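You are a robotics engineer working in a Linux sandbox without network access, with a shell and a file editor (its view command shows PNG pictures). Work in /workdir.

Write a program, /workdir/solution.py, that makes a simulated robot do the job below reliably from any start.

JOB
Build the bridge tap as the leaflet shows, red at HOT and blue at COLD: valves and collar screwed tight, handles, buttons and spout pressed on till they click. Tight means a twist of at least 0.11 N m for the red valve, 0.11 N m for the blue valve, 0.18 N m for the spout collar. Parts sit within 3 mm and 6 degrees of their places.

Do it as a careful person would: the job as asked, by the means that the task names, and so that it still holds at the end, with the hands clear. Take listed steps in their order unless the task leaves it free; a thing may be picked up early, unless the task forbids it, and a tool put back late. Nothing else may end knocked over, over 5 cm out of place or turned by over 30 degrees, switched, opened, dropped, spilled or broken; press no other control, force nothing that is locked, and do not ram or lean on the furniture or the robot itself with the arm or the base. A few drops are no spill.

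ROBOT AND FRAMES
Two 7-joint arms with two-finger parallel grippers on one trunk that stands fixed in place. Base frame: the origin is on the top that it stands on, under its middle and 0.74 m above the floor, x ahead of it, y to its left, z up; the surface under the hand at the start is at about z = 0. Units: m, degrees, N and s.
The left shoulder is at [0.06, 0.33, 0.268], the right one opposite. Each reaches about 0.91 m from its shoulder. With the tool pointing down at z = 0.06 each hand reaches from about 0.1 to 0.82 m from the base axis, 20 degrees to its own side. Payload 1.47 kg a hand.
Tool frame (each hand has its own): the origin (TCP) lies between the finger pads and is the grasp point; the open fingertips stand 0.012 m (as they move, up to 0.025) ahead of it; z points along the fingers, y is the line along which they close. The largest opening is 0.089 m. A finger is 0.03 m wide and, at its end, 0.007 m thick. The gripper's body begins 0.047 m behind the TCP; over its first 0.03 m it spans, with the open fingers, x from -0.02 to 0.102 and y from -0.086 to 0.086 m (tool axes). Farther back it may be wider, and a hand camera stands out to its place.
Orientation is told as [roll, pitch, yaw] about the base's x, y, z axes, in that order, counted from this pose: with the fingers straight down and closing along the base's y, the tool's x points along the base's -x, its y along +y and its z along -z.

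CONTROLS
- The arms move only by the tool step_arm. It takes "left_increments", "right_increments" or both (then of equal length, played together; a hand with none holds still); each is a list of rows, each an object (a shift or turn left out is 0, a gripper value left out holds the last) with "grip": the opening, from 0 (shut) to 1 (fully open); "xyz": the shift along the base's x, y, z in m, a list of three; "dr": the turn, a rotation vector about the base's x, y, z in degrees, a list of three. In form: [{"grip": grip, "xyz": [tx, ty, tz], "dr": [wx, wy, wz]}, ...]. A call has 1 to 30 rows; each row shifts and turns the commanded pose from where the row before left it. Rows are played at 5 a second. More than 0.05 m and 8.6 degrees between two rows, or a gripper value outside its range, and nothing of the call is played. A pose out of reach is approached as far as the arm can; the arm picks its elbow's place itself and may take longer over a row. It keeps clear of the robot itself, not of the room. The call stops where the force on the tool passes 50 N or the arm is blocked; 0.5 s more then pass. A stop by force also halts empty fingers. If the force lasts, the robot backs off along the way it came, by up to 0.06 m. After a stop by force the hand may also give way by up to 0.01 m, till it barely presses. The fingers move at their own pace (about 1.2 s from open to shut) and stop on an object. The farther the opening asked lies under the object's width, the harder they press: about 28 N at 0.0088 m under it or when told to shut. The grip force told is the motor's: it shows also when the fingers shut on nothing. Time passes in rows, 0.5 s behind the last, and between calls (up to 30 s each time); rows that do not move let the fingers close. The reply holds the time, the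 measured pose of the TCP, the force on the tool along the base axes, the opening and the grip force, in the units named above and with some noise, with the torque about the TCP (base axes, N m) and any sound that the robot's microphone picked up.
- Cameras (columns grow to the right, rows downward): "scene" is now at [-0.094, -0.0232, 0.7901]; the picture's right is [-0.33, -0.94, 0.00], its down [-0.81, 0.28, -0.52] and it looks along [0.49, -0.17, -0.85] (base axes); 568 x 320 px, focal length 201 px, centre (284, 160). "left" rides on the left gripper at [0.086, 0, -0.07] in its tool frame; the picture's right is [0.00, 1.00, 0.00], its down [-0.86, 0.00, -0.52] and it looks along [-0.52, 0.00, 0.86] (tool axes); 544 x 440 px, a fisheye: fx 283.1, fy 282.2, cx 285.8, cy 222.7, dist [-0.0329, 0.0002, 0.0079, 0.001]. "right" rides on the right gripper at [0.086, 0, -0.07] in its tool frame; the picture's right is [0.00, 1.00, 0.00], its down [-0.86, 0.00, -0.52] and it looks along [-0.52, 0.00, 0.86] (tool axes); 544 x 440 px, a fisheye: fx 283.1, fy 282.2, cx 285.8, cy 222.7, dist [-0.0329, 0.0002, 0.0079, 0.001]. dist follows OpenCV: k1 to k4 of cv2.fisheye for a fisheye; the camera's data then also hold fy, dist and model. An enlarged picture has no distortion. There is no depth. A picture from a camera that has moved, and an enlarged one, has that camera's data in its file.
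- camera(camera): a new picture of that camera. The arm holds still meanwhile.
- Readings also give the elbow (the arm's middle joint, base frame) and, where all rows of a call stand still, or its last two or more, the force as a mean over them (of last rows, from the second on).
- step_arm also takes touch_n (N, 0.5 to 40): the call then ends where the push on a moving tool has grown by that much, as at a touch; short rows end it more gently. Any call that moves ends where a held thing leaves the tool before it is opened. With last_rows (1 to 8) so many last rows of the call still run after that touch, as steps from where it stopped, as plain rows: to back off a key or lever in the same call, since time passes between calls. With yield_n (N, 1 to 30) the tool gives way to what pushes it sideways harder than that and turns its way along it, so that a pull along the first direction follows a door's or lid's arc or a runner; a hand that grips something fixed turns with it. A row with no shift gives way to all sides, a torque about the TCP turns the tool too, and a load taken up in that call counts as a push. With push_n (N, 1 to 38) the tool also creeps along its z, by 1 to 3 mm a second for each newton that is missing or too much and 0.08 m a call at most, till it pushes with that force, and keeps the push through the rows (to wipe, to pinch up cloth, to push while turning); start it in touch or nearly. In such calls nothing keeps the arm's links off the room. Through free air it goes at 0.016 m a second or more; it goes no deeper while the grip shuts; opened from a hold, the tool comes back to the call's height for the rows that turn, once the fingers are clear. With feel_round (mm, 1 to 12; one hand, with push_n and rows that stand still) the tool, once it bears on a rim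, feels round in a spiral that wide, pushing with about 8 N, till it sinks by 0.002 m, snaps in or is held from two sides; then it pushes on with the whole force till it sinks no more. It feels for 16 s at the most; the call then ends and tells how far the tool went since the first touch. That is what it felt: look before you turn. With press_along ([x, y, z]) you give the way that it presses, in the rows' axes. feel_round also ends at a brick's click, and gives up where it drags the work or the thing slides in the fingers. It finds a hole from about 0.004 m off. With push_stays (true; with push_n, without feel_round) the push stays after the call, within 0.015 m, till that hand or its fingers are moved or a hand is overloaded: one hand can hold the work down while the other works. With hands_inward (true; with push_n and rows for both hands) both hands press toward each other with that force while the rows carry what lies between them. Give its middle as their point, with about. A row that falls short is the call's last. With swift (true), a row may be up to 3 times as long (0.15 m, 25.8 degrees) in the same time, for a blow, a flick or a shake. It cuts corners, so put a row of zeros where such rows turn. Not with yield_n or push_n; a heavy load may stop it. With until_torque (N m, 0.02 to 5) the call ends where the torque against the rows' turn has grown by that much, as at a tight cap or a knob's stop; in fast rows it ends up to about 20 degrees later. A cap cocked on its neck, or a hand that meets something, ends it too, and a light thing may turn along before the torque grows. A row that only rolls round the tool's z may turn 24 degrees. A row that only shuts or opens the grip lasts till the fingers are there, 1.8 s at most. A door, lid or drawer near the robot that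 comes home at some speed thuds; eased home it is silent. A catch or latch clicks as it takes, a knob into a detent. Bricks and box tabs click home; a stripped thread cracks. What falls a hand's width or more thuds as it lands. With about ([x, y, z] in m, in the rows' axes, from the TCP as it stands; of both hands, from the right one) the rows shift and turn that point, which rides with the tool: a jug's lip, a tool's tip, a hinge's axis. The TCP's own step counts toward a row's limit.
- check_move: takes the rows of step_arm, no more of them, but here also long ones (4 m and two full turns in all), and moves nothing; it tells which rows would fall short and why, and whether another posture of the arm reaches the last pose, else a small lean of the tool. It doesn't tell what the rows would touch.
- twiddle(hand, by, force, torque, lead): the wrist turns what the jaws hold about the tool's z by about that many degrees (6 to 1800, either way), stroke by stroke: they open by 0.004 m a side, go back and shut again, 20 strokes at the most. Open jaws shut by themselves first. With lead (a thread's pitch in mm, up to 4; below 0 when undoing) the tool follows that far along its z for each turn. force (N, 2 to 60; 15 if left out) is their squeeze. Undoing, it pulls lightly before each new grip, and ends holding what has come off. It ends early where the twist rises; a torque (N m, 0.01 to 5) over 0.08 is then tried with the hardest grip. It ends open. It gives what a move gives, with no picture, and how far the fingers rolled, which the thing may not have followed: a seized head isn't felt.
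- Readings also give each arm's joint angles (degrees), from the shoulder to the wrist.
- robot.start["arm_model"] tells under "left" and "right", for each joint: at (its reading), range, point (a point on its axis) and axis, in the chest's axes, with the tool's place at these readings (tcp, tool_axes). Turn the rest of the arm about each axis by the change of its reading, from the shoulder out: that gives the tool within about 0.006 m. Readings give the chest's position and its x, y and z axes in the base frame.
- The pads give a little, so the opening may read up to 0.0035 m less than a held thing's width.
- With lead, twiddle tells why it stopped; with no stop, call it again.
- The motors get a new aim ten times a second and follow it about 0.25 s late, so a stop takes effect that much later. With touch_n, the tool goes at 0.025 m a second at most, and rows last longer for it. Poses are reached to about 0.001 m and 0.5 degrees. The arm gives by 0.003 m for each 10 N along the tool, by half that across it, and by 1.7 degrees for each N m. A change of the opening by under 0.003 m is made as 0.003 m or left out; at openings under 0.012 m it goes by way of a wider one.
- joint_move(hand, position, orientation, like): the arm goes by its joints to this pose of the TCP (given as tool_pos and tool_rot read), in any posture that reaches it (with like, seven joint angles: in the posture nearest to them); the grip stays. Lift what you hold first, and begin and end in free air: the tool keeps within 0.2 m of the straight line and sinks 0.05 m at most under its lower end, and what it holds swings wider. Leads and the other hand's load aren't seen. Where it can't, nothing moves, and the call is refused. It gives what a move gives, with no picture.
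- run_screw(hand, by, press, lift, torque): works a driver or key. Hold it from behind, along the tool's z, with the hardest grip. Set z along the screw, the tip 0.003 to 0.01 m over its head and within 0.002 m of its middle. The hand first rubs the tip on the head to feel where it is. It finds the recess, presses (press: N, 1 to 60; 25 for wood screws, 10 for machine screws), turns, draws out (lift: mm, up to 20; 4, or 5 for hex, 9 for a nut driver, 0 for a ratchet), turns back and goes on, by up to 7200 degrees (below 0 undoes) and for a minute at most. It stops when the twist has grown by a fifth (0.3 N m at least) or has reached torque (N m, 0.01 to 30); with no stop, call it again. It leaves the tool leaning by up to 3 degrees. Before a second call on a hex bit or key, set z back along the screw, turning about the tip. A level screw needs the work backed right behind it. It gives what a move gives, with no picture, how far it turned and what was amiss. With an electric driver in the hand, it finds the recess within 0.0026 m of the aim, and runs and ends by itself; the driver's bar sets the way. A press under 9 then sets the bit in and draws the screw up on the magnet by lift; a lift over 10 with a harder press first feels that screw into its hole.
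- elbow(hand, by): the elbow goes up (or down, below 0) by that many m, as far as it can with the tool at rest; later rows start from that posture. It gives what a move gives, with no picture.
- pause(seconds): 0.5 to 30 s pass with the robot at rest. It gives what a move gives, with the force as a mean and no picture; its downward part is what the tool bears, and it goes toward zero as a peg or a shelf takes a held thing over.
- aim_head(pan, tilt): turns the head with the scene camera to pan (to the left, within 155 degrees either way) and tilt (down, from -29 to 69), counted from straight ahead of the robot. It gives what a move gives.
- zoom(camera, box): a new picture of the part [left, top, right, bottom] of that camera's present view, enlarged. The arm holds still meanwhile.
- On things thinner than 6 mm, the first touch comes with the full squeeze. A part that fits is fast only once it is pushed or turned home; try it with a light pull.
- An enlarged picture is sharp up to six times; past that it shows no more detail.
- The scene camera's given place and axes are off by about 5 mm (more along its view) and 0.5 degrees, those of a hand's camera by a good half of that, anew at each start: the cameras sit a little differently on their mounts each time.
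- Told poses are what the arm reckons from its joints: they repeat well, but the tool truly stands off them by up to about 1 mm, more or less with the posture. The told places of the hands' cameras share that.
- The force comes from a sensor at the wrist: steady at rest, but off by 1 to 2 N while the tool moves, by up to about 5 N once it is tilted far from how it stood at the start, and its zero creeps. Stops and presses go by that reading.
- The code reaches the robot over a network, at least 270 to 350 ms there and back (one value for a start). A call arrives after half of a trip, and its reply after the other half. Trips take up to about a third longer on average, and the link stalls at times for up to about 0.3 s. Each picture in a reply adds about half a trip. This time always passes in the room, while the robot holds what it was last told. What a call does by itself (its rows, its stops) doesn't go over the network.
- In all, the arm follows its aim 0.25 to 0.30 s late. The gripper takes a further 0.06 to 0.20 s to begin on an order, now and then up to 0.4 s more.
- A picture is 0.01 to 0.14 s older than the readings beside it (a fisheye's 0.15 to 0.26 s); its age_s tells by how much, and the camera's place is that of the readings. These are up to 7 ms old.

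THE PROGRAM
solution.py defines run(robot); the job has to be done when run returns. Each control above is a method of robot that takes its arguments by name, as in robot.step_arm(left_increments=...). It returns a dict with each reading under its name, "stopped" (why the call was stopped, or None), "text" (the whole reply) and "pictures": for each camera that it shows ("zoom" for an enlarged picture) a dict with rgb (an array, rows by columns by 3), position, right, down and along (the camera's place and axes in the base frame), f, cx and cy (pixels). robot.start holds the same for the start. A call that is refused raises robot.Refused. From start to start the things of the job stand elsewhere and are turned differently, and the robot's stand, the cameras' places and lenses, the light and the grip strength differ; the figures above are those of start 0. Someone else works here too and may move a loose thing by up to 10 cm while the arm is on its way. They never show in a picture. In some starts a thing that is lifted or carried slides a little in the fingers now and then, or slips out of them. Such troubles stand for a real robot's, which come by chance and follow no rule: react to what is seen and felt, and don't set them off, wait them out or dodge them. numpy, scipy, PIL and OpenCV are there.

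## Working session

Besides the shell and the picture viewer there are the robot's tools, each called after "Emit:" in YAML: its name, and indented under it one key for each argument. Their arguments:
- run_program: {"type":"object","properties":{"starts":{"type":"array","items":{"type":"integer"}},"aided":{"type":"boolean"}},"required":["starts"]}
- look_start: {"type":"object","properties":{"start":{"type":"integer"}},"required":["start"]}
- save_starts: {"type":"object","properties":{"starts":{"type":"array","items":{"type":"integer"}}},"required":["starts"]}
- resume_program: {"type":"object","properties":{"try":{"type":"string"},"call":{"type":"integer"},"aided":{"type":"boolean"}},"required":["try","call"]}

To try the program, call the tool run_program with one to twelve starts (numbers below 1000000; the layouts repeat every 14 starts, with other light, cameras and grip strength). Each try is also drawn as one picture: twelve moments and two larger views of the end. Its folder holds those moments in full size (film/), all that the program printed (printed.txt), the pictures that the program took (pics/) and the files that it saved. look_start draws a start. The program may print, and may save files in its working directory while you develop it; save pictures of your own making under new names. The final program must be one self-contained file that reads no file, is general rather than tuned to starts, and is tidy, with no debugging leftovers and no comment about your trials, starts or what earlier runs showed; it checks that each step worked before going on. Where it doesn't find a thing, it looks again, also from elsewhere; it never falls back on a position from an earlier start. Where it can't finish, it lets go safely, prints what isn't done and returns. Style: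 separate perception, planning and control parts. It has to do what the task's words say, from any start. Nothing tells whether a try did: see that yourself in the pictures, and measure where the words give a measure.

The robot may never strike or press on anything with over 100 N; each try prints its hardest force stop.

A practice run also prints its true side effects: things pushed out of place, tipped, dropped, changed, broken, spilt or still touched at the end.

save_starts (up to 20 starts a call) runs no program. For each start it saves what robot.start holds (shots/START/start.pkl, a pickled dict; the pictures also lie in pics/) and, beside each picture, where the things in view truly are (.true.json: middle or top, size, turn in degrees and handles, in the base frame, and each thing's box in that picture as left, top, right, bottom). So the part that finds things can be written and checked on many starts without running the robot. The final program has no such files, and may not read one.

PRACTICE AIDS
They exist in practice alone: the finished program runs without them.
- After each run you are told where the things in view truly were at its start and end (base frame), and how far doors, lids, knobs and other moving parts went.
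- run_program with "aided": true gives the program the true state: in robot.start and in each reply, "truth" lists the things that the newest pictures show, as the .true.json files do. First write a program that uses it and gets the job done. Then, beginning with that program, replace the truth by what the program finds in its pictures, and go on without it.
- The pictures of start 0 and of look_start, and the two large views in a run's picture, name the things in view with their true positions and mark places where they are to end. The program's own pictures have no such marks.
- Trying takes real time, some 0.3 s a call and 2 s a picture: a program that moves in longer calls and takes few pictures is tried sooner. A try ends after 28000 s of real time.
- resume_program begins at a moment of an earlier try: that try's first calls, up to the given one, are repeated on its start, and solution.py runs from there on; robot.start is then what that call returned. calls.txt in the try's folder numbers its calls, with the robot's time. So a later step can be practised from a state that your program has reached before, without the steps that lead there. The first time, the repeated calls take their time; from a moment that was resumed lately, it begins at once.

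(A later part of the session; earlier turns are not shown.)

```bash
cd /workdir && cat src/g_grasp.py src/g_look.py
```

```text
HOVER = 0.05
OVERSHOOT = 0.0015


def shows_spigot(grasps):
    """At which grasps of the spout the hand's camera sees the spigot."""
    spigot = UP * 0.012
    local = np.einsum("ni,nij->nj", spigot - grasps[:, :3, 3], grasps[:, :3, :3])
    ahead = unit(local - MOUNT[:3, 3]) @ MOUNT[:3, 2] > np.cos(np.radians(38))
    return (ahead & ~blocked(MOUNT[:3, 3], local, hand_cover(BY_PIPE.width))
            & ~blocked(spigot, apply(grasps, MOUNT[None, :3, 3])[:, 0], cover_of(SPOUT.shape, np.eye(4))))


@functools.lru_cache(maxsize=None)
def grasps_of(hold, fine):
    """Tool poses in a part's frame, their costs, and for each the number of its direction."""
    tip, line, found = fingertip(hold.width), hold.line, []
    anchors = line[12::12] if hold is BY_PIPE else line.mean(0, keepdims=True)
    depths = (2.5, 4, 6, 8.5, 12, 16) if fine else (4, 6, 8.5, 12, 16, 22)
    across, tilts = range(-15, 16, 3) if fine else (0, -6, 6, -11, 11), range(-165, 181, 15)
    if hold is BY_BALLS:
        depths, across, tilts = (6.5, 8.5), (0,), (0, -10, 10, 170, 180, 190)
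    offsets = np.array([(x * MM, 0, depth * MM - tip) for depth in depths for x in across])
    frames = hold.frames or about_axis(*range(0, 360, 6 if fine else 20))
    for way, (frame, tilt) in enumerate(itertools.product(frames, tilts)):
        axes = frame @ TOOL_DOWN @ spin((0, 1, 0), tilt)
        places = (anchors[:, None] + offsets @ axes.T).reshape(-1, 3)
        x, y, z = np.moveaxis((line - places[:, None]) @ axes, 2, 0)
        on = (np.abs(x) < 0.0135) & (np.abs(y) < hold.width / 2 + 0.001) & (z < tip - 0.002) & (z > tip - 0.036)
        count = np.maximum(on.sum(1), 1)
        edge = np.maximum((z * on).sum(1) / count - tip + 0.008, 0) + 0.3 * np.abs((x * on).sum(1)) / count
        costs = 1 - np.minimum(count, 24) / min(len(line), 24) + 60 * edge + 2 * np.tile(offsets[:, 2] + tip, len(anchors))
        poses = np.tile(pose(axes=axes), (len(places), 1, 1))
        poses[:, :3, 3] = places
        if hold is BY_PIPE:
            costs += 6 * ~shows_spigot(poses)
        good = on.sum(1) >= hold.cover
        found.append((poses[good], costs[good], np.full(good.sum(), way)))
    return [np.concatenate(column) for column in zip(*found)]


def backed(tool, distance=HOVER):
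    """The pose from which the open hand comes to a grasp, and to which it withdraws."""
    return shifted(tool, distance * unit(UP - tool[:3, 2]))


def pickable(thing, hold, fine):
    """The grasps of a thing that come from above, with their costs and directions."""
    grasps, costs, ways = grasps_of(hold, fine)
    tools = thing.place @ grasps
    slopes = np.abs(tools[:, 2, :3])
    lowest = tools[:, 2, 3] - slopes @ (0.012, hold.width / 2 + 0.008, fingertip(hold.width))
    good = (tools[:, 2, 2] < -0.45) & (slopes[:, 1] < (0.75 if fine and thing.place[2, 2] < 0.7 else 0.3)) & (lowest > 0)
    return grasps[good], (costs + 2.5 * (1 + tools[:, 2, 2]) + 4 * slopes[:, 1])[good], ways[good]


def tightness(space, tools):
    """The cost of how near the gripper comes to things at these grasps and on its way to them and away."""
    costs = np.zeros(len(tools))
    for away in (lambda T: T, lambda T: backed(T, HOVER / 3), backed, lambda T: raised(T, HOVER / 2)):
        free = np.isfinite(costs)
        if free.any():
            room = space.hand_clearance(np.array([away(T) for T in tools[free]]))
            costs[free] += np.where(room > 0, 200 * np.maximum(0.004 - room, 0), np.inf)
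    return costs


def pick_chain(tool):
    return [backed(tool), tool, raised(tool, HOVER)]


def place_chain(tool, rise):
    return [raised(tool, rise), raised(tool, rise / 2), tool, backed(tool)]


@dataclass
class Transfer:
    """A way to take a thing and put it elsewhere: the grasp, the posture to begin from, the opening and the goals."""
    cost: float = np.inf
    hold: Hold = None
    grasp: np.ndarray = None
    posture: np.ndarray = None
    gap: float = 0.0
    goals: np.ndarray = None


def lean_costs(goals, grasps):
    """For each goal and grasp, the cost of holding the tool other than pointing down; it may not point up."""
    slope = goals[:, 2, :3] @ grasps[:, :3, 2].T
    return np.where(slope < 0.1, 1 + slope, np.inf)


def plan_placing(space, now, grasp, goals, rise):
    """Of the goals for a held part, the best one, the posture above it and the cost."""
    leans = lean_costs(goals, grasp[None])[:, 0]
    goals = goals[leans < leans.min() + 0.02]
    goals = goals[space.hand_clearance(goals @ grasp) > 0] if len(goals) else goals
    for batch in (goals[k::1 + len(goals) // 10] for k in range(min(len(goals), 1 + len(goals) // 10))):
        postures, costs = space.postures([place_chain(T @ grasp, rise) for T in batch], now)
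        if np.isfinite(costs).any():
            return batch[costs.argmin()], postures[costs.argmin()], costs.min()
    return None, None, np.inf


def plan_transfer(space, laden, now, thing, hold, goals, rise, fine):
    """A good way for an arm to take a thing to one of some poses; laden is its free space once it has the thing."""
    best, tried = Transfer(), 0
    grasps, costs, ways = pickable(thing, hold, fine)
    if len(grasps) == 0 or len(goals) == 0:
        return best
    costs = costs + lean_costs(goals, grasps).min(0)
    costs[~space.within_reach(thing.place @ grasps)] = np.inf
    lowest = {way: costs[ways == way].min() for way in np.unique(ways[np.isfinite(costs)])}
    queue = sorted(lowest, key=lowest.get)
    for batch in (queue[k:k + 18] for k in range(0, len(queue), 18)):
        if lowest[batch[0]] + 1 > best.cost or tried >= 12:
            break
        index = np.flatnonzero(np.isin(ways, batch))
        costs[index] += tightness(space, thing.place @ grasps[index])
        index = index[np.argsort(costs[index])][:np.isfinite(costs[index]).sum()]
        leaders = index[np.unique(ways[index], return_index=True)[1]]
        postures, efforts = space.postures([pick_chain(thing.place @ grasps[i]) for i in leaders], now)
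        for k in np.argsort(costs[leaders] + efforts)[:np.isfinite(efforts).sum()]:
            if costs[leaders[k]] + efforts[k] + 0.6 > best.cost or tried >= (3 if best.hold else 12):
                break
            fitting = (i for i in index[ways[index] == ways[leaders[k]]]
                       if laden.hand_clearance(goals[lean_costs(goals, grasps[[i]])[:, 0].argsort()[:24]] @ grasps[i]).max() > 0)
            i = next(fitting, None)
            if i is not None:
                tried += 1
                total = costs[i] + efforts[k] + plan_placing(laden, postures[k], grasps[i], goals, rise)[2]
                if total < best.cost:
                    best = Transfer(total, hold, grasps[i], postures[k], space.gap, goals)
    return best


def alike(kind, T):
    """The poses in which a part does as well as in this one."""
    return np.array([T @ turned(UP, turn) for turn in range(0, 360, kind.period if kind.period > 60 else 20)])


def free_spots(table, obstacles, near, feet, avoid, count=5):
    """Places on the table with room around them: close to a point, far from the robot's feet, not at one to avoid."""
    cells = table.cells(0.02)
    cells = cells[(table.inside(cells) > 0.1) & (np.linalg.norm((cells - avoid)[:, :2], axis=1) > 0.03)]
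    room = obstacles.clearance(np.c_[cells + UP * 0.02, np.zeros(len(cells))], 0.09)
    cramped = np.maximum(0.28 - cdist(cells[:, :2], feet[:, :2]), 0).sum(1)
    costs, spots = np.linalg.norm(cells - near, axis=1) + 4 * (0.09 - room) + 2 * cramped, []
    costs[room < 0.045] = np.inf
    while len(spots) < count and np.isfinite(costs).any():
        spots.append(cells[costs.argmin()])
        costs[np.linalg.norm(cells - spots[-1], axis=1) < 0.1] = np.inf
    return spots


def poses_at(shape, spots, turns):
    """Poses in which a shape touches the table at these spots, turned in these ways and then about the vertical."""
    axes = [spin(UP, yaw) @ R for R in turns for yaw in range(0, 360, 45)]
    return np.array([settled(shape, pose(spot - R @ shape.middle, R), 0.0005) for spot in spots for R in axes])


def put_downs(kind, spots):
    """Sets of poses in which a part may be let go on the table at these spots, the most useful first.

    A handle that is let go on one of its balls, short of standing on edge, falls onto its foot.
    """
    def tilted(tilt):
        return [(tilt, roll) for roll in range(30 * (kind.period == 60), 360, kind.period or 20)]

    if kind is SPOUT:
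        options = [kind.falls]
    elif kind is HANDLE:
        options = [kind.rests, tilted(60), tilted(75), kind.falls]
    elif kind.falls:
        options = [kind.rests] + [tilted(tilt) if tilt < 180 else [(tilt, 0)] for tilt, _ in kind.falls]
    else:
        options = [tilted(90)]
    for option in options:
        yield poses_at(kind.shape, spots, [spin((0, 1, 0), tilt) @ spin(UP, roll) for tilt, roll in option])


def plan_drag(thing, obstacles, table):
    """For a thing that cannot be gripped where it is: its top, and the shifts that draw it clear, the best first."""
    points = apply(thing.place, thing.kind.shape.skin[0])
    upper = points[points[:, 2] > points[:, 2].max() - 0.001]
    top = np.r_[np.median(upper[:, :2], axis=0), upper[:, 2].max()]
    shifts = np.array([0.035 * level(way) for way in range(0, 360, 15)])
    spheres = np.pad(points[::3] + np.linspace(0, shifts, 8)[:, :, None], ((0, 0), (0, 0), (0, 0), (0, 1)))
    room = obstacles.clearance(spheres, 0.3).min(2)
    gains = room.mean(0) + 0.3 * np.minimum(table.inside(top + shifts), 0.15)
    return top, shifts[np.argsort(-gains)[:6]]


def from_above(T, height, gap):
    """The tool pointing down the axis of a thing at T, with its fingertips at a height above the foot."""
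    return T @ pose(UP * (height + fingertip(gap)), TOOL_DOWN)


def plan_strokes(space, now, grips):
    """For turning a part by the last joint from one of these grips: the cost, the posture to begin from and the stroke."""
    postures, costs = space.postures([[raised(T, HOVER), T] for T in grips], now, steady=True)
    for stroke in (240, 120, 60):
        for i in np.argsort(costs)[:np.isfinite(costs).sum()]:
            low = space.arm.solve(grips[i], postures[[i]])[0][0]
            sweep = np.outer(np.linspace(-stroke / 2, stroke / 2, stroke // 10 + 1), np.eye(7)[6]) * space.arm.roll
            if abs(low[6]) + stroke / 2 < 152 and space.clearance(np.vstack([low + sweep, postures[[i]] + sweep[0]])).min() > 0:
                return costs[i] + 240 / stroke, postures[i] + sweep[0], stroke
    return np.inf, None, 0


LOOKING_GAP = 0.016
MOUNT = pose((0.086, 0, -0.07), axes_from((-0.5172, 0, 0.8559), (0, 1, 0)))


def in_sight(camera, spheres, obstacles, cells):
    """Which points just above the table a hand's camera would see from a pose."""
    eye, local = camera[:3, 3], apply(inverse(camera), cells)
    seen = (np.abs(local[:, :2]).max(1) < 0.85 * local[:, 2]) & ~blocked(eye, cells, spheres + (0, 0, 0, 0.008))
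    share = np.array([0.02, 0.04, 0.06, 0.08, 0.1, 0.15, 0.21])[:, None, None] / eye[2]
    along = np.pad(cells[seen] * (1 - share) + eye * share, ((0, 0), (0, 0), (0, 1)), constant_values=0.006)
    seen[seen] = (obstacles.clearance(along, 0.001) > 0).all(0)
    return seen


def best_lookout(space, now, screens, eyes, cells, interest):
    """The posture, with the camera at one of the eyes, that shows most of interest: its gain, itself, the cells seen."""
    best = (0.0, None, None)
    eyes = eyes[np.linalg.norm(eyes - space.arm.shoulder, axis=1) < 0.75]
    if len(eyes) == 0:
        return best
    cameras = np.array([pose(eye, axes_from(-UP, level(turn))) for eye in eyes for turn in range(0, 360, 45)])
    tools = cameras @ inverse(MOUNT)
    free = (space.hand_clearance(tools) > 0.01) & space.within_reach(tools)
    cameras, tools = cameras[free], tools[free]
    gains = np.array([interest @ in_sight(camera, np.vstack([gripper, space.other]), screens, cells)
                      for camera, gripper in zip(cameras, carried(space.hand[space.bulky[len(space.arm.link):]], tools))])
    for batch in np.array_split(np.argsort(-gains), 1 + len(gains) // 24):
        if len(batch) == 0 or gains[batch[0]] * 0.85 <= best[0]:
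            break
        for camera, posture, cost in zip(cameras[batch], *space.postures(tools[batch, None], now)):
            if np.isfinite(cost):
                seen = in_sight(camera, np.vstack([space.arm.spheres(posture, space.gap), space.other]), screens, cells)
                best = max(best, (interest @ seen / (1 + 0.1 * cost), posture, seen), key=lambda found: found[0])
    return best


def plan_berth(space, now, table, cells, weights):
    """A posture in which an arm waits, as little as can be in the way of work at these points of the table."""
    postures = space.arm.poised(np.arange(-165, 170, 5))[:2].reshape(-1, 7)
    turns = np.linspace(space.arm.poised([space.arm.bearing(now)])[0], postures * np.eye(7)[0] + POISED[0], 12)
    room = np.minimum(space.clearance(turns.reshape(-1, 7)).reshape(12, -1).min(0), space.clearance(postures) - 0.015)
    spheres = place_cover(space.arm.frames(postures), space.arm.cover, space.arm.link)[:, space.arm.link >= 3]
    nearness = [np.exp(-cdist(cells[:, :2], arm[:, :2]).min(1) / 0.12) @ weights / weights.sum() for arm in spheres]
    outside = np.maximum(-0.15 - table.inside(space.arm.tool(postures)[:, :3, 3]), 0)
    return postures[(nearness + 0.2 * outside + 0.0002 * np.abs(postures[:, 0]) + (room < 0.005)).argmin()]
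```

```bash
cd /workdir && cat src/h_control.py src/i_crew.py
```

```text
# ======================================================================
# CONTROL
# ======================================================================

FULL_GAP = 0.0888
SIDEWAYS_GIVE = np.array([0.0002, 0.0002, 0.0])


def camera_pose(picture):
    return pose(picture["position"], axes_from(picture["along"], picture["right"]))


class Link:
    """The line to the robot; it keeps the newest readings and counts the clicks that are heard."""

    def __init__(self, robot):
        self.robot, self.readings, self.clicks = robot, dict(robot.start), 0
        self.hands = [Hand(self, side) for side in HANDS]

    def call(self, name, **arguments):
        try:
            reply = getattr(self.robot, name)(**arguments)
        except self.robot.Refused as refusal:
            raise Refusal(f"{name} was refused: {refusal}") from None
        self.readings.update(reply)
        self.clicks += any(sound in str(reply.get("heard")) for sound in ("snap", "click"))
        return reply


class Hand:
    """One arm with its gripper and its camera.

    target is the pose that the tool was last told, and load the thing that it holds, placed in the tool frame.
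    """

    def __init__(self, link, side):
        self.link, self.side, self.load = link, side, None
        start = link.robot.start
        self.arm = Arm(start["arm_model"][side], pose(start["chest position"], np.transpose(start["chest axes"])))
        self.lens = start["pictures"][side]
        self.told_mount = inverse(self.tool) @ camera_pose(self.lens)
        self.mount, self.target = self.told_mount, self.tool

    def reading(self, name):
        return np.array(self.link.readings[f"{self.side}_{name}"], float)

    @property
    def tool(self):
        turn = Rotation.from_euler("xyz", self.reading("tool_rot"), degrees=True)
        return pose(self.reading("tool_pos"), turn.as_matrix() @ TOOL_DOWN)

    @property
    def joints(self):
        return self.reading("joint angles")

    @property
    def gap(self):
        return float(self.reading("finger_gap"))

    @property
    def force(self):
        return self.reading("contact_force")

    @property
    def other(self):
        return next(hand for hand in self.link.hands if hand is not self)

    @property
    def spheres(self):
        return self.arm.spheres(self.joints, self.gap)

    @property
    def held(self):
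        """The thing in the fingers, placed in the base frame."""
        return Thing(self.load.kind, self.tool @ self.load.place)

    @property
    def empty(self):
        return self.gap < 0.008

    def checked(self, reply, may_stop=False):
        """Whether a move was stopped; it is trouble if it may not be, or if the load is lost."""
        if self.load and (self.empty or "left the tool" in (reply["stopped"] or "")):
            raise Trouble(f"the {self.load.kind.name} slipped out of the fingers")
        if reply["stopped"] and not may_stop:
            raise Trouble(f"the {self.side} arm was stopped: {reply['stopped']}")
        return bool(reply["stopped"])

    def play(self, rows, **options):
        """Plays rows; true if one of the options ended them."""
        return self.checked(self.link.call("step_arm", **{f"{self.side}_increments": rows}, **options), bool(options))

    def move(self, step, count=1, rest=0, **options):
        """Moves the tool by a step, as nudged takes it, in so many rows and then rests for some more."""
        row = {"xyz": (step[:3] / count).tolist(), "dr": np.degrees(step[3:] / count).tolist()}
        way = nudged(self.target, np.outer(np.linspace(0, 1, 400), step))
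        self.target = way[-1]
        stopped = self.play([row] * count + [{}] * rest, **options)
        if stopped:
            self.target = way[np.linalg.norm((way - self.tool) * (0.1, 0.1, 0.1, 1), axis=(1, 2)).argmin()]
        return stopped

    def glide(self, goal, stride=0.02, **options):
        """Moves the tool straight to a pose."""
        lag = difference(self.target, self.tool)
        if np.linalg.norm(lag[:3]) > 0.005 or np.linalg.norm(lag[3:]) > np.radians(4):
            self.target = self.tool
        step = difference(goal, self.target)
        count = max(np.linalg.norm(step[:3]) / stride, np.degrees(np.linalg.norm(step[3:])) / 8)
        return self.move(step, int(np.clip(np.ceil(count), 1, 28)), **options)

    def creep(self, goal):
        """Moves the tool gently to a pose, where nothing should be in its way."""
        if self.glide(goal, 0.005, touch_n=7):
            raise Trouble(f"the {self.side} hand met something")
        if np.linalg.norm((self.tool - goal)[:3, 3]) > 0.003:
            raise Trouble(f"the {self.side} hand fell short")

    def shift(self, shift):
        self.move(np.r_[shift, 0, 0, 0], rest=2)

    def relieve(self):
        """Takes the strain off the tool, by telling it to be where it is."""
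        if np.linalg.norm((self.tool - self.target)[:3, 3]) > 0.0012:
            self.shift((self.tool - self.target)[:3, 3])

    def lower(self, depth):
        """Lowers the tool gently and gives way sideways where its load rubs; true if it got that far."""
        zero, floor, heights = self.force, self.tool[2, 3] - depth, []
        while self.tool[2, 3] > floor + 0.0012 and (len(heights) < 8 or heights[-8] - heights[-1] > 0.0015):
            force = self.force - zero
            if np.linalg.norm(force) < 2:
                self.glide(raised(self.target, floor - OVERSHOOT - self.target[2, 3]), 0.003, touch_n=3)
            else:
                self.shift(force * SIDEWAYS_GIVE - UP * np.clip((7 - force[2]) * 0.0004, -0.001, 0.0018))
            heights.append(self.tool[2, 3])
        return self.tool[2, 3] < floor + 0.002

    def grip(self, gap, rest=0):
        self.play([{"grip": float(np.clip(gap / FULL_GAP, 0, 1))}] + [{}] * rest)

    def let_go(self, gap):
        """Eases the grip, so that the load settles, then opens and withdraws; gives the thing as it was let go."""
        self.relieve()
        thing, self.load = self.held, None
        for opening in (self.gap, self.gap + 0.003, gap):
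            self.grip(opening, rest=1)
        self.creep(backed(self.target, 0.025))
        self.glide(backed(self.target, 0.025))
        return thing

    def swing(self, posture):
        """Goes by the joints to a posture; false if the arm took quite another one."""
        goal = self.arm.tool([posture])[0]
        with warnings.catch_warnings():
            warnings.simplefilter("ignore")
            turn = Rotation.from_matrix(goal[:3, :3] @ TOOL_DOWN).as_euler("xyz", degrees=True)
        reply = self.link.call("joint_move", hand=self.side, position=goal[:3, 3].tolist(),
                               orientation=turn.tolist(), like=[float(q) for q in posture])
        self.target = goal
        self.checked(reply)
        return np.linalg.norm(self.spheres - self.arm.spheres(posture, self.gap), axis=1).max() < 0.07

    def follow(self, route, hop):
        """Follows a route in hops so short that the joints go straight; false if the arm strayed from it."""
        postures = [posture for a, b in zip(route, route[1:])
                    for posture in np.linspace(a, b, 2 + int(np.abs(b - a) @ JOINT_SWEEP / hop))[1:]]
        followed = all(self.swing(posture) for posture in postures)
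        self.play([{}])
        return followed

    def press(self, zero):
        """Presses down harder and harder till something clicks or gives way; true if it met anything."""
        clicks, start, hardest = self.link.clicks, self.tool[:3, 3], 0.0
        for _ in range(18):
            force, went = self.force - zero, self.tool[:3, 3] - start
            hardest = max(hardest, force[2])
            if self.link.clicks > clicks or np.linalg.norm(force) > 41 or went[2] < -0.007 or np.hypot(*went[:2]) > 0.004:
                break
            self.shift(force * SIDEWAYS_GIVE * 0.7 - UP * (0.003 if force[2] < 10 else 0.0015))
        self.relieve()
        return self.link.clicks > clicks or hardest > 8

    def turn(self, degrees, pitch, pace, **options):
        """Turns the tool clockwise about the vertical, following a thread; gives how far it went."""
        count, before = int(np.ceil(abs(degrees) / pace)), heading(self.tool[:3, 0])
        self.move(np.array([0, 0, -pitch * degrees / 360, 0, 0, -np.radians(degrees)]), count, 2 * (count == 1), **options)
        return degrees / 2 + wrap(before - heading(self.tool[:3, 0]) - degrees / 2)

    def pixel_of(self, point):
        """Where a point is in the fisheye picture."""
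        x, y, z = apply(inverse(self.tool @ self.mount), point)
        off = np.arctan2(np.hypot(x, y), z)
        bent = off * (1 + sum(k * off ** (2 * n + 2) for n, k in enumerate(self.lens["dist"])))
        return np.array([self.lens["cx"], self.lens["cy"]]) + self.lens["f"] * bent * unit([x, y])

    def picture(self, centre, half):
        """An enlarged picture of a square of the fisheye picture."""
        centre = np.clip(centre, half, np.array(self.lens["rgb"].shape[1::-1]) - half)
        box = [int(v) for v in np.r_[centre - half, centre + half]]
        return self.link.call("zoom", camera=self.side, box=box)["pictures"]["zoom"]

    def zoom(self, centre, half):
        picture = self.picture(centre, half)
        tool, own = camera_pose(picture) @ inverse(self.told_mount), self.spheres
        own = own[np.linalg.norm(own[:, :3] - apply(tool, (0, 0, 0.01)), axis=1) > 0.04 + 0.3 * self.gap]
        return View(picture, tool @ self.mount, np.vstack([own, self.other.spheres]),
                    [(fingers_shape(self.gap), tool)])

    def framing(self, point, radius):
        """The middle and half size of the square that shows what is within a radius of a point."""
        distance = np.linalg.norm(point - (self.tool @ self.mount)[:3, 3])
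        return self.pixel_of(point), np.clip(self.lens["f"] * np.arctan(radius / distance), 40, 170)

    def look(self, point, radius):
        return self.zoom(*self.framing(point, radius))

    def look_about(self):
        """A view of most of what the camera can see."""
        centre, half = np.array([self.lens["cx"], self.lens["cy"]]), 0.35 * self.lens["f"]
        return stitched([self.zoom(centre + 0.97 * half * np.array(corner), half)
                         for corner in itertools.product((-1, 1), (-1, 1))])

    def calibrate(self):
        """Finds where the camera truly sits, from the look of the fingers; true if they were made out."""
        shots = []
        for gap in (FULL_GAP, 0.04, 0.016):
            self.grip(gap)
            self.play([{}])
            shots.append((self.picture(*self.framing(apply(self.tool, (0, 0, 0.005)), 0.03 + gap / 2)), self.gap))
        mount, share = true_mount(self.told_mount, shots)
        if share > 0.7:
            self.mount = mount
        return share > 0.7


class Crew:
    """Moves the two arms through the world, one at a time while the other waits, and looks at things."""

    def __init__(self, robot):
        self.link, self.rng = Link(robot), np.random.default_rng(0)
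        self.hands, scene = self.link.hands, robot.start["pictures"]["scene"]
        view = View(scene, camera_pose(scene), np.vstack([hand.spheres for hand in self.hands]))
        table = find_table(view, np.array([hand.arm.shoulder for hand in self.hands]))
        self.world, self.calibrated, self.hints = World(table), set(), []
        self.cells = table.cells(0.035)
        self.interest = np.exp(-(np.linalg.norm(self.cells - table.place[:3, 3] / 2, axis=1) / 0.7) ** 2)
        self.berths = {hand: plan_berth(self.space(hand, FULL_GAP, hand.other.spheres), hand.joints, table,
                                        self.cells, self.interest ** 4) for hand in self.hands}

    def space(self, hand, gap, other=None, load=None, without=None):
        """The free space of a hand; unless its spheres are given, the other arm is taken to be at its berth."""
        other = hand.other.arm.spheres(self.berths[hand.other], hand.other.gap) if other is None else other
        return Space(hand.arm, other, self.world.blocks(without), gap, load, -1.0 if self.world.leaflet else 0.27)

    def travel(self, hand, posture):
        load = cover_of(*hand.load.screen) if hand.load else None
        for hop in (0.9, 0.5, 0.3, 0.2):
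            route = self.space(hand, hand.gap, hand.other.spheres, load).route(hand.joints, posture, self.rng)
            if route is None:
                break
            with contextlib.suppress(Refusal):
                if hand.follow(route, hop):
                    return
        raise NoWay(f"the {hand.side} arm found no way")

    def parked(self, hand):
        return np.linalg.norm(hand.spheres - hand.arm.spheres(self.berths[hand], hand.gap), axis=1).max() < 0.07

    def park(self, hand):
        if not self.parked(hand):
            self.travel(hand, self.berths[hand])

    def send(self, hand, posture, gap=None):
        """Gets the other arm out of the way, sets the fingers and takes an arm to a posture."""
        self.park(hand.other)
        if gap is not None and gap < hand.gap:
            hand.grip(gap)
        self.travel(hand, posture)
        if gap is not None and gap > hand.gap + 0.002:
            hand.grip(gap)

    def visit(self, chains, gap, without=None):
        """Takes the hand that does it best to the start of one of these chains of tool poses; gives both."""
        plans = [(hand, *self.space(hand, gap, without=without).postures(chains, hand.joints)) for hand in self.hands]
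        hand, postures, costs = min(plans, key=lambda plan: plan[2].min())
        if not np.isfinite(costs).any():
            raise NoWay("neither hand can get to the work")
        self.send(hand, postures[costs.argmin()], gap)
        return hand, chains[costs.argmin()]

    def go_looking(self, hands, eyes, cells, interest):
        """Takes one of the hands to where it sees most of interest; gives it and the cells in sight, or Nones."""
        screens, options = Obstacles(blocks_of(self.world.fixed) + MAST.blocks), []
        for hand in hands:
            space = self.space(hand, LOOKING_GAP)
            gain, posture, seen = best_lookout(space, hand.joints, screens, eyes, cells, interest)
            options.append((gain * (0.9 if self.parked(hand) else 1), hand, posture, seen))
        for gain, hand, posture, seen in sorted(options, key=lambda option: -option[0]):
            with contextlib.suppress(NoWay):
                if gain > 0:
                    self.send(hand, posture, LOOKING_GAP)
                    if hand not in self.calibrated and hand.calibrate():
                        self.calibrated.add(hand)
                    return hand, seen
        return None, None

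    def look_wide(self, hands, height):
        """A view of the part of the table that has been seen least, or None."""
        eyes = self.world.table.cells(0.14) + UP * height
        hand, seen = self.go_looking(hands, eyes, self.cells, self.interest)
        self.interest = self.interest * (self.rng.uniform(0.1, 1, len(self.cells)) if hand is None else 1 - 0.9 * seen)
        self.interest /= self.interest.max()
        return hand and hand.look_about()

    def look_near(self, hands, point, radius, offsets):
        """A view of what is within a radius of a point on the table, from one of these offsets; or None."""
        foot = point * (1, 1, 0)
        cells = np.array([foot] + [foot + share * radius * level(way) for share in (0.15, 0.33, 0.65)
                                   for way in range(0, 360, 60)])
        hand, seen = self.go_looking(hands, point + offsets, cells, np.repeat((4.0, 1.5, 0.7, 0.3), (1, 6, 6, 6)))
        return hand.look(point, radius) if hand and seen[0] else None

    def inspect(self, point):
        """The loose things that are seen around a point from near by."""
        ring = np.array([level(way) for way in self.rng.uniform(0, 60) + np.arange(0, 360, 60)])
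        for height, reach in ((0.29, 0.06), (0.4, 0.15)):
            view = self.look_near(self.hands, point, 0.14, reach * ring + UP * height)
            if view:
                return self.world.update(view)
        return []

    def look_round(self, point, radius):
        """Views of what is within a radius of a point on the table, from up to three sides."""
        views = []
        for side in self.rng.uniform(0, 120) + np.array([0, 120, 240]):
            offsets = np.array([(height + radius) * (UP + 0.55 * level(side + off))
                                for height in (0.15, 0.24) for off in (0, -35, 35)])
            views.append(self.look_near(self.hands, point, radius, offsets))
        return [view for view in views if view]

    def read_labels(self):
        """Looks at the four corners of the tap's base, where its labels may be."""
        world, turn = self.world, self.rng.uniform(0, 60)
        corners = apply(world.tap.place, [LABEL * (x, y, 1) for x in (-1, 1) for y in (-1, 1)])
        eyes = np.array([corners.mean(0) + UP * 0.42 + 0.05 * level(turn + 60 * k) for k in range(6)])
        hand, _ = self.go_looking(self.hands, eyes, corners, np.ones(4))
        view = hand and hand.look(corners.mean(0), 0.2)
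        if view and world.learn_ground(view):
            world.read_labels([view])

    def survey(self):
        """Finds the tap, the leaflet and as many of the other things as can be found."""
        world, views = self.world, []
        for count in range(8):
            view = self.look_wide([self.hands[count]] if count < 2 else self.hands, 0.5)
            if view and world.learn_ground(view):
                views = views[-2:] + [view]
            if world.tap is None and count >= 1:
                world.find_fixtures(views)
            while world.tap and views:
                world.update(views.pop(0))
            if world.tap and not world.hot:
                self.read_labels()
            if world.hot and (count >= 3 or not world.missing()):
                break
        if not world.hot:
            raise Trouble("the tap with its labels was not found")
        if not world.known(SPOUT):
            with contextlib.suppress(Trouble):
                self.locate(SPOUT, looks=3)

    def wonder_about(self, point):
        """Makes the next search go to the surroundings of a point first."""
        self.hints = [point * (1, 1, 0)]
        self.interest = 0.05 + np.exp(-(np.linalg.norm(self.cells - point * (1, 1, 0), axis=1) / 0.2) ** 2)

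    def locate(self, kind, choice=0, looks=14):
        """A loose thing of a kind, freshly seen from near by."""
        world, checked = self.world, []
        for count in range(looks):
            known = world.known(kind)
            hints = self.hints + [thing.middle for thing in world.loose if thing.kind is kind.bed or thing.trust < 1]
            hints = [hint for hint in hints if all(apart(hint, point) > 0.05 for point in checked)]
            if known:
                thing = known[choice % len(known) if known[-1].trust > 1 else 0]
                found = [new for new in self.inspect(thing.middle) if new.kind is kind]
                if found:
                    self.hints = []
                    return max(found, key=lambda new: new.trust - 4 * apart(new.middle, thing.middle))
                self.wonder_about(thing.middle)
                thing.trust -= 1
                if thing.trust < -0.5:
                    world.forget(thing)
            elif hints and count % 3 != 1:
                checked.append(hints[0])
                self.inspect(hints[0])
            else:
                view = self.look_wide(self.hands, 0.5 if count < 5 else 0.36)
                if count >= 4:
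                    world.fallen.add(kind)
                if view is not None:
                    world.update(view)
        raise Trouble(f"the {kind.name} was not found")
```

```bash
cd /workdir && cat src/j_job.py
```

```text
# ======================================================================
# THE JOB
# ======================================================================

ATTEMPTS = 9
PLAY, LEAST_PLAY = 0.012, 0.007
CLEAR = 0.035
# Where a part is aimed, one try after another: mm off its seat along the line of sight and across it.
AIMS = ((0, 0), (0, 0), (-1.4, 0), (1.4, 0), (0, 1.2), (0, -1.2))


def matched(kind, T, model):
    """The pose model, turned about its axis as near to T as the look of a thing of this kind allows."""
    off = heading((model[:3, :3].T @ T[:3, :3])[:, 0])
    return model @ turned(UP, off - wrap(off, kind.period) if kind.period > 60 else off)


class Porter:
    """Picks parts up, carries them and puts them down on the table."""

    def __init__(self, crew):
        self.crew, self.world, self.hands = crew, crew.world, crew.hands
        self.feet = np.array([np.zeros(3)] + [hand.arm.shoulder * (1, 1, 0) for hand in self.hands])

    def obstacles(self, girth, without=None):
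        """What stands on the table, with the robot's feet as posts of some radius."""
        things = [thing for thing in self.world.things if thing is not without]
        return Obstacles(blocks_of(things) + [(pose(foot), (0, 0, 0.3), girth) for foot in self.feet])

    def spots(self, avoid):
        return free_spots(self.world.table, self.obstacles(0.13), self.world.tap.place[:3, 3], self.feet, avoid)

    def transfers(self, thing, holds, goal_sets, rise, fine):
        """The ways in which the hands can take a thing to the first set of goals that is within their reach."""
        for goals in goal_sets:
            found = []
            for hand, hold in itertools.product(self.hands, holds):
                gap = hold.width + (LEAST_PLAY if fine else PLAY)
                spaces = self.crew.space(hand, gap), self.crew.space(hand, gap, None, finger_cover(hold.least), thing)
                found.append((hand, plan_transfer(*spaces, hand.joints, thing, hold, goals, rise, fine)))
            if any(transfer.hold for _, transfer in found):
                return found
        return []

    def found_again(self, hand, thing):
        """A thing as the hand above it sees it, or None."""
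        view = hand.look(thing.middle, max(0.07, thing.kind.shape.radius))
        found = [seen for seen in self.world.update(view) if seen.kind is thing.kind]
        seen = min(found, key=lambda seen: apart(seen.middle, thing.middle), default=None)
        if seen is None or apart(seen.middle, thing.middle) > (0.05 if seen.trust > 1 else 0.012):
            self.crew.wonder_about(thing.middle)
            return None
        return seen

    def as_planned(self, hand, seen, thing, transfer):
        """Whether a thing that is seen anew can still be taken as was planned."""
        if np.linalg.norm(seen.middle - thing.middle) > 0.012 or angle(seen.place[:3, 2], thing.place[:3, 2]) > 15:
            return False
        seen.place = matched(seen.kind, thing.place, seen.place)
        return self.crew.space(hand, transfer.gap).hand_clearance((seen.place @ transfer.grasp)[None])[0] > -0.0012

    def pick(self, hand, thing, transfer):
        """Takes a thing up."""
        tool, hold = thing.place @ transfer.grasp, transfer.hold
        hand.glide(backed(tool))
        hand.creep(tool)
        hand.grip(0)
        if not hold.fits(hand.gap):
            hand.grip(transfer.gap)
            raise Trouble(f"the {thing.kind.name} did not come between the fingers as it should")
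        self.world.forget(thing)
        place = inverse(hand.tool) @ thing.place
        line = apply(place, hold.line)
        place[1, 3] -= np.average(line[:, 1], weights=np.exp(-np.linalg.norm(line[:, ::2], axis=1) / 0.02))
        hand.load = Thing(thing.kind, place)
        way = thing.place[:3, 2] if thing.place[2, 2] > 0.8 else UP
        hand.glide(shifted(hand.target, way * HOVER), 0.012)
        self.look_at_load(hand)

    def look_at_load(self, hand, view=None):
        """Finds how a part sits in the fingers now; true if it was made out."""
        held = hand.held
        view = view or hand.look(apply(held.place, UP * 0.02) if held.kind is SPOUT else held.middle, 0.045)
        tool = view.screens[0][1]
        thing, share = in_fingers(view, Thing(held.kind, tool @ hand.load.place), tool)
        if share > 0.5:
            hand.load = Thing(held.kind, inverse(tool) @ thing.place)
        return share > 0.5

    def carry(self, hand, goals, rise, gap, graces=(0, 0.002, 0.004)):
        """Takes a held part to above one of the goals, or to above one that is higher by a grace; gives it."""
        space = self.crew.space(hand, gap, load=finger_cover(hand.gap))
        for grace in graces:
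            lifted = pose(UP * grace) @ goals
            goal, posture, _ = plan_placing(space, hand.joints, inverse(hand.load.place), lifted, rise)
            if goal is not None:
                self.crew.send(hand, posture)
                return goal
        raise NoWay(f"the {hand.load.kind.name} cannot be set down as it is held")

    def put_down(self, hand, goals, gap, graces=(0, 0.002, 0.004)):
        goal = self.carry(hand, goals, HOVER, gap, graces)
        known = self.look_at_load(hand)
        tool = goal @ inverse(hand.load.place)
        hand.glide(raised(tool, 0.02), 0.02 if known else 0.005, touch_n=3)
        hand.glide(raised(tool, -0.006), 0.003, touch_n=2.5)
        thing = hand.let_go(gap)
        self.world.loose.append(Thing(thing.kind, thing.place, 1.0))
        if thing.place[2, 2] < 0.95 or not known:
            self.world.fallen.add(thing.kind)

    def drag(self, thing):
        """Draws a thing that cannot be gripped clear of its neighbours, with the shut fingertips on its top."""
        top, shifts = plan_drag(thing, self.obstacles(0.07, thing), self.world.table)
        for shift in shifts:
            tools = [from_above(pose(top + off * shift, spin(UP, turn)), 0.001, 0)
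                     for off in (0, 0.12) for turn in range(0, 360, 30)]
            with contextlib.suppress(NoWay):
                hand, chain = self.crew.visit([[raised(T, HOVER), T, shifted(T, shift)] for T in tools], 0, thing)
                seen = self.found_again(hand, thing)
                if seen and apart(seen.middle, thing.middle) < 0.012:
                    tool = shifted(chain[1], seen.middle - thing.middle)
                    hand.glide(raised(tool, 0.012))
                    hand.glide(raised(tool, -0.006), 0.002, touch_n=4)
                    hand.glide(shifted(hand.target, shift), 0.003, touch_n=15)
                    hand.glide(raised(hand.target, HOVER), 0.01)
                    seen.place = shifted(seen.place, shift)
                    self.world.fallen.add(thing.kind)
                return
        raise NoWay(f"the {thing.kind.name} cannot be reached")

    def recover(self):
        """Gets the hands free and clear of things, and sets down what they still hold."""
        for hand in self.hands:
            for _ in range(3):
                with contextlib.suppress(Trouble):
                    self.free(hand)
                    break

    def free(self, hand):
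        load, hand.load = hand.load, None
        hand.play([{}] * 5)
        if load and hand.empty:
            self.world.fallen.add(load.kind)
            self.crew.wonder_about(hand.tool[:3, 3])
        elif load:
            hand.load = load
        elif hand.reading("grasp_force") > 5 and not hand.empty:
            hand.grip(hand.gap + LEAST_PLAY)
        if self.crew.space(hand, hand.gap).hand_clearance(hand.tool[None])[0] < 0.02:
            hand.glide(raised(hand.tool, HOVER) if hand.load else backed(hand.tool), 0.005, touch_n=15)
        if hand.load:
            self.unload(hand)

    def unload(self, hand):
        """Puts a held part down: in a pose that it can keep, or else as it hangs when the tool points down."""
        self.look_at_load(hand)
        kind, spots, gap = hand.load.kind, self.spots(np.zeros(3)), hand.gap + PLAY
        for goals in list(put_downs(kind, spots))[:2]:
            with contextlib.suppress(NoWay):
                return self.put_down(hand, goals, gap)
        hanging = poses_at(kind.shape, spots, [TOOL_DOWN @ hand.load.place[:3, :3]])
        self.put_down(hand, hanging, gap, (0, 0.004, 0.01, 0.02))


class Step:
    """One step of the leaflet: a part is fetched, set on its seat and made fast.

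    screwed is how far the part was turned, and setbacks what has come of each way to fetch it,
    so that another is tried.
    """

    def __init__(self, porter, seat):
        self.porter, self.crew, self.world = porter, porter.crew, porter.world
        self.seat, self.kind, self.clicks = seat, seat.kind, porter.crew.link.clicks
        self.tight, self.screwed, self.setbacks = False, 0.0, collections.Counter()

    @property
    def mounted(self):
        return self.world.mounted.get(self.seat)

    @property
    def fast(self):
        return self.tight or self.seat.clicks and self.crew.link.clicks > self.clicks

    def do(self):
        """Does the step, and tries again where something goes wrong."""
        for attempt in range(ATTEMPTS):
            try:
                if attempt:
                    self.review()
                if not self.mounted:
                    self.bring(attempt)
                if self.seat.pitch and not self.fast:
                    self.screw()
                if self.seat.clicks and not self.fast:
                    self.press()
                return
            except Trouble as trouble:
                last = trouble
                self.porter.recover()
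        raise last

    # ---- Fetching ----

    def bring(self, attempt):
        """Fetches the part and sets it on its seat; if it cannot go there at once, it is first moved elsewhere."""
        porter, seen = self.porter, None
        for _ in range(8):
            thing, seen = seen or self.crew.locate(self.kind, attempt), None
            hand, transfer, direct = self.choose(thing)
            if hand is None:
                porter.drag(thing)
                continue
            self.setbacks[hand, direct] += 0.7
            self.crew.send(hand, transfer.posture, transfer.gap)
            seen = porter.found_again(hand, thing)
            if seen and porter.as_planned(hand, seen, thing, transfer):
                porter.pick(hand, seen, transfer)
                if direct:
                    return self.insert(hand, transfer)
                porter.put_down(hand, transfer.goals, transfer.gap)
                self.setbacks.update({(either, False): 2 for either in porter.hands})
                seen = None
        raise Trouble(f"the {self.kind.name} could not be picked up")

    def choose(self, thing):
        """The hand and the transfer for a thing, and whether it goes to its seat or to a free spot; or Nones."""
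        porter, seat, kind, best, least = self.porter, self.seat, self.kind, (None, None, None), np.inf
        for fine, direct in itertools.product((False, True), (True, False)):
            extra = {hand: 1.5 * fine + 2.2 * (not direct) + self.setbacks[hand, direct] for hand in porter.hands}
            if least < min(extra.values()) + 1.3:
                continue
            if direct:
                goals = alike(kind, self.world.seat_pose(seat, seat.carried - OVERSHOOT))
                found = porter.transfers(thing, kind.holds[:1], [goals], seat.mouth + CLEAR - seat.carried, fine)
            else:
                found = porter.transfers(thing, kind.holds, put_downs(kind, porter.spots(thing.middle)), HOVER, fine)
            for hand, transfer in found:
                if transfer.cost + extra[hand] < least:
                    best, least = (hand, transfer, direct), transfer.cost + extra[hand]
        return best

    # ---- Setting in ----

    def aim(self, hand, offset):
        """Lines the held part up just above its seat, or an offset from there; gives how much higher the seat seems."""
        seat, world = self.seat, self.world
        for _ in range(4):
            mouth = world.seat_pose(seat, seat.mouth)[:3, 3]
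            view = hand.look((hand.held.place[:3, 3] + mouth) / 2 + UP * 0.006, 0.055)
            if not self.porter.look_at_load(hand, view) and not self.porter.look_at_load(hand):
                raise Trouble(f"the {self.kind.name} was not made out in the fingers")
            rise, share = world.align(view, seat, [hand.held.screen])
            if share <= 0.4:
                raise Trouble("the tap was not made out")
            goal = matched(self.kind, hand.held.place, world.seat_pose(seat, seat.mouth + rise + 0.012))
            goal = shifted(goal, spin(UP, heading(mouth - view.eye)) @ np.r_[offset, 0] * MM)
            step = difference(goal, hand.held.place)
            hand.glide(goal @ inverse(hand.load.place), 0.01)
            if np.linalg.norm(step[:3]) < 0.003 and np.linalg.norm(step[3:]) < np.radians(3):
                break
        return rise

    def insert(self, hand, transfer):
        """Sets the held part on its seat, and presses it home if it clicks and is held firmly enough."""
        seat, pressing = self.seat, self.seat.clicks and transfer.hold.firm
        self.porter.carry(hand, transfer.goals, seat.mouth + CLEAR - seat.carried, transfer.gap)
        hand.creep(raised(hand.target, -0.012))
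        for offset in AIMS:
            rise = self.aim(hand, offset)
            zero, height = hand.force, hand.target[2, 3]
            if hand.lower(hand.held.place[2, 3] - rise - seat.carried) and (not pressing or hand.press(zero)):
                break
            hand.relieve()
            hand.glide(raised(hand.target, height - hand.target[2, 3]), 0.005)
        else:
            raise Trouble(f"the {seat.name} did not go in")
        if seat.carried > seat.rest + 0.002:
            hand.glide(raised(hand.target, seat.rest - seat.carried), 0.002, touch_n=2.5)
        hand.let_go(transfer.gap)
        self.check(hand)

    # ---- Checking ----

    def see(self, hand):
        """The part on the seat as a hand sees it from where it is, or None.

        If it sits right, it counts as mounted from then on.
        """
        world, seat, kind = self.world, self.seat, self.kind
        height = seat.home if self.fast else max(seat.home, seat.rest - self.screwed / 360 * seat.pitch)
        world.mounted.pop(seat, None)
        place = world.seat_pose(seat, height)
        view = hand.look(apply(place, UP * 0.015), 0.06)
        rise, _ = world.align(view, seat, [(kind.shape, place)])
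        thing = world.on_seat(view, seat, rise) or (Thing(kind, place) if self.fast else None)
        if thing and seat.home - 0.003 < thing.place[2, 3] < height + 0.003 and angle(thing.place[:3, 2], UP) < 6:
            world.mounted[seat] = Thing(kind, matched(kind, thing.place, world.seat_pose(seat, height)))
        return thing

    def check(self, hand):
        """Makes sure that the part sits right."""
        thing = self.see(hand)
        if not self.mounted:
            raise Trouble(f"the {self.seat.name} " + ("does not sit right" if thing else "is not on its seat"))

    def hover(self, place, height, turns, gap):
        """Takes a hand to above a height over a pose, turned by one of these angles; gives it and the tool's pose."""
        tools = [from_above(place @ turned(UP, turn), height, 0) for turn in turns]
        hand, chain = self.crew.visit([[raised(T, HOVER), T] for T in tools], gap)
        return hand, chain[1]

    def review(self):
        """After trouble: looks at the seat anew, and lifts a part that is askew there and sets it in again."""
        place, first = self.world.seat_pose(self.seat, self.seat.mouth), self.crew.rng.uniform(0, 360)
        thing = self.see(self.hover(place, self.kind.height + 0.005, first + np.arange(0, 360, 90), 0.05)[0])
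        if self.mounted:
            return
        if thing is None:
            self.screwed = 0.0
            self.world.fallen.add(self.kind)
        elif self.fast or self.screwed > 180:
            self.world.mounted[self.seat] = thing
        else:
            self.reset(thing)

    def reset(self, thing):
        """Lifts a part that is askew on its seat and sets it in again, or else puts it down on the table."""
        thing.trust = 1.0
        self.world.loose.append(thing)
        try:
            hand, transfer, direct = self.choose(thing)
            if hand is None:
                raise NoWay(f"the {self.seat.name} is askew and cannot be gripped")
            self.crew.send(hand, transfer.posture, transfer.gap)
            self.porter.pick(hand, thing, transfer)
        finally:
            self.world.forget(thing)
        if direct:
            self.insert(hand, transfer)
        else:
            self.porter.put_down(hand, transfer.goals, transfer.gap)

    # ---- Making fast ----

    def grips(self):
        """The tool poses from which the part on its seat can be turned."""
        height, step = (0.0225, 60) if self.kind.period else (0.01, 20)
        return np.array([from_above(self.mounted.place @ turned(UP, turn), height, self.kind.holds[0].least)
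                         for turn in range(0, 360, step)])

    def screw(self):
        """Screws the part tight, stroke by stroke."""
        crew, gap = self.crew, self.kind.holds[0].width + 0.009
        plans = [(hand, *plan_strokes(crew.space(hand, gap), hand.joints, self.grips())) for hand in crew.hands]
        hand, _, posture, stroke = min(plans, key=lambda plan: plan[1])
        if posture is None:
            raise NoWay(f"the {self.seat.name} cannot be reached for turning")
        crew.send(hand, posture, gap)
        self.check(hand)
        grip = max(self.grips(), key=lambda T: T[:3, 0] @ hand.tool[:3, 0])
        if not self.kind.period:
            grip = pose(grip[:3, 3], axes_from(-UP, hand.tool[:3, 0]))
        hand.glide(raised(grip, 0.035))
        hand.creep(grip)
        while not self.tight:
            went = self.stroke(hand, stroke)
            hand.grip(gap)
            if not self.tight:
                hand.turn(-went, 0, 24)
        hand.glide(raised(hand.target, HOVER), 0.01)
        self.check(hand)

    def stroke(self, hand, stroke):
        """Grips the part and turns it through a stroke or till it is tight: briskly at first, by feel near the end."""
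        seat, zero, went, before = self.seat, hand.reading("moment")[2], 0.0, self.screwed
        thread = (seat.rest - seat.home) / seat.pitch * 360
        if before > thread + 400:
            self.screwed = 0.0
            raise Trouble(f"the {seat.name} does not get tight")
        hand.grip(0)
        if not self.kind.holds[0].fits(hand.gap):
            raise Trouble(f"the {seat.name} was not gripped as it should be")
        twist, easy = 0.0, 4
        while went < stroke - 2.5 and not self.tight:
            free = min(stroke, thread - 60 - before) - went
            if free > 15 and easy >= 4:
                went, easy = went + hand.turn(free, seat.pitch, 20, until_torque=0.1), 0
            else:
                step = 5 if twist < 0.05 else 3 if twist < seat.tight else 1.2
                went += hand.turn(min(stroke - went, step), seat.pitch, 20)
                twist = hand.reading("moment")[2] - zero
                easy = easy + 1 if twist < 0.05 else 0
            self.screwed, self.tight = before + went, twist > 2.4 * seat.tight
        return went

    def press(self):
        """Presses the part home with the shut fingertips."""
        planned = self.mounted.place
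        summit = planned @ pose((0.05 if self.kind is SPOUT else 0, 0, 0))
        hand, tool = self.hover(summit, self.kind.height + 0.003, range(0, 360, 30), 0)
        self.check(hand)
        tool, zero = shifted(tool, self.mounted.place[:3, 3] - planned[:3, 3]), hand.force
        hand.glide(raised(tool, 0.005))
        hand.glide(raised(tool, -0.008), 0.003, touch_n=4)
        hand.press(zero)
        hand.glide(raised(tool, HOVER))
        self.check(hand)
        if not self.fast:
            raise Trouble(f"the {self.seat.name} did not click")


def run(robot):
    todo, crew = list(SEATS), None
    try:
        crew = Crew(robot)
        crew.survey()
        while todo:
            Step(Porter(crew), todo[0]).do()
            todo.pop(0)
        print("The tap is built.")
    except Trouble as trouble:
        print(f"Stopped because {trouble}. Not done: {', '.join(seat.name for seat in todo)}.")
    for hand in crew.hands if crew else ():
        with contextlib.suppress(Trouble):
            crew.park(hand)
```

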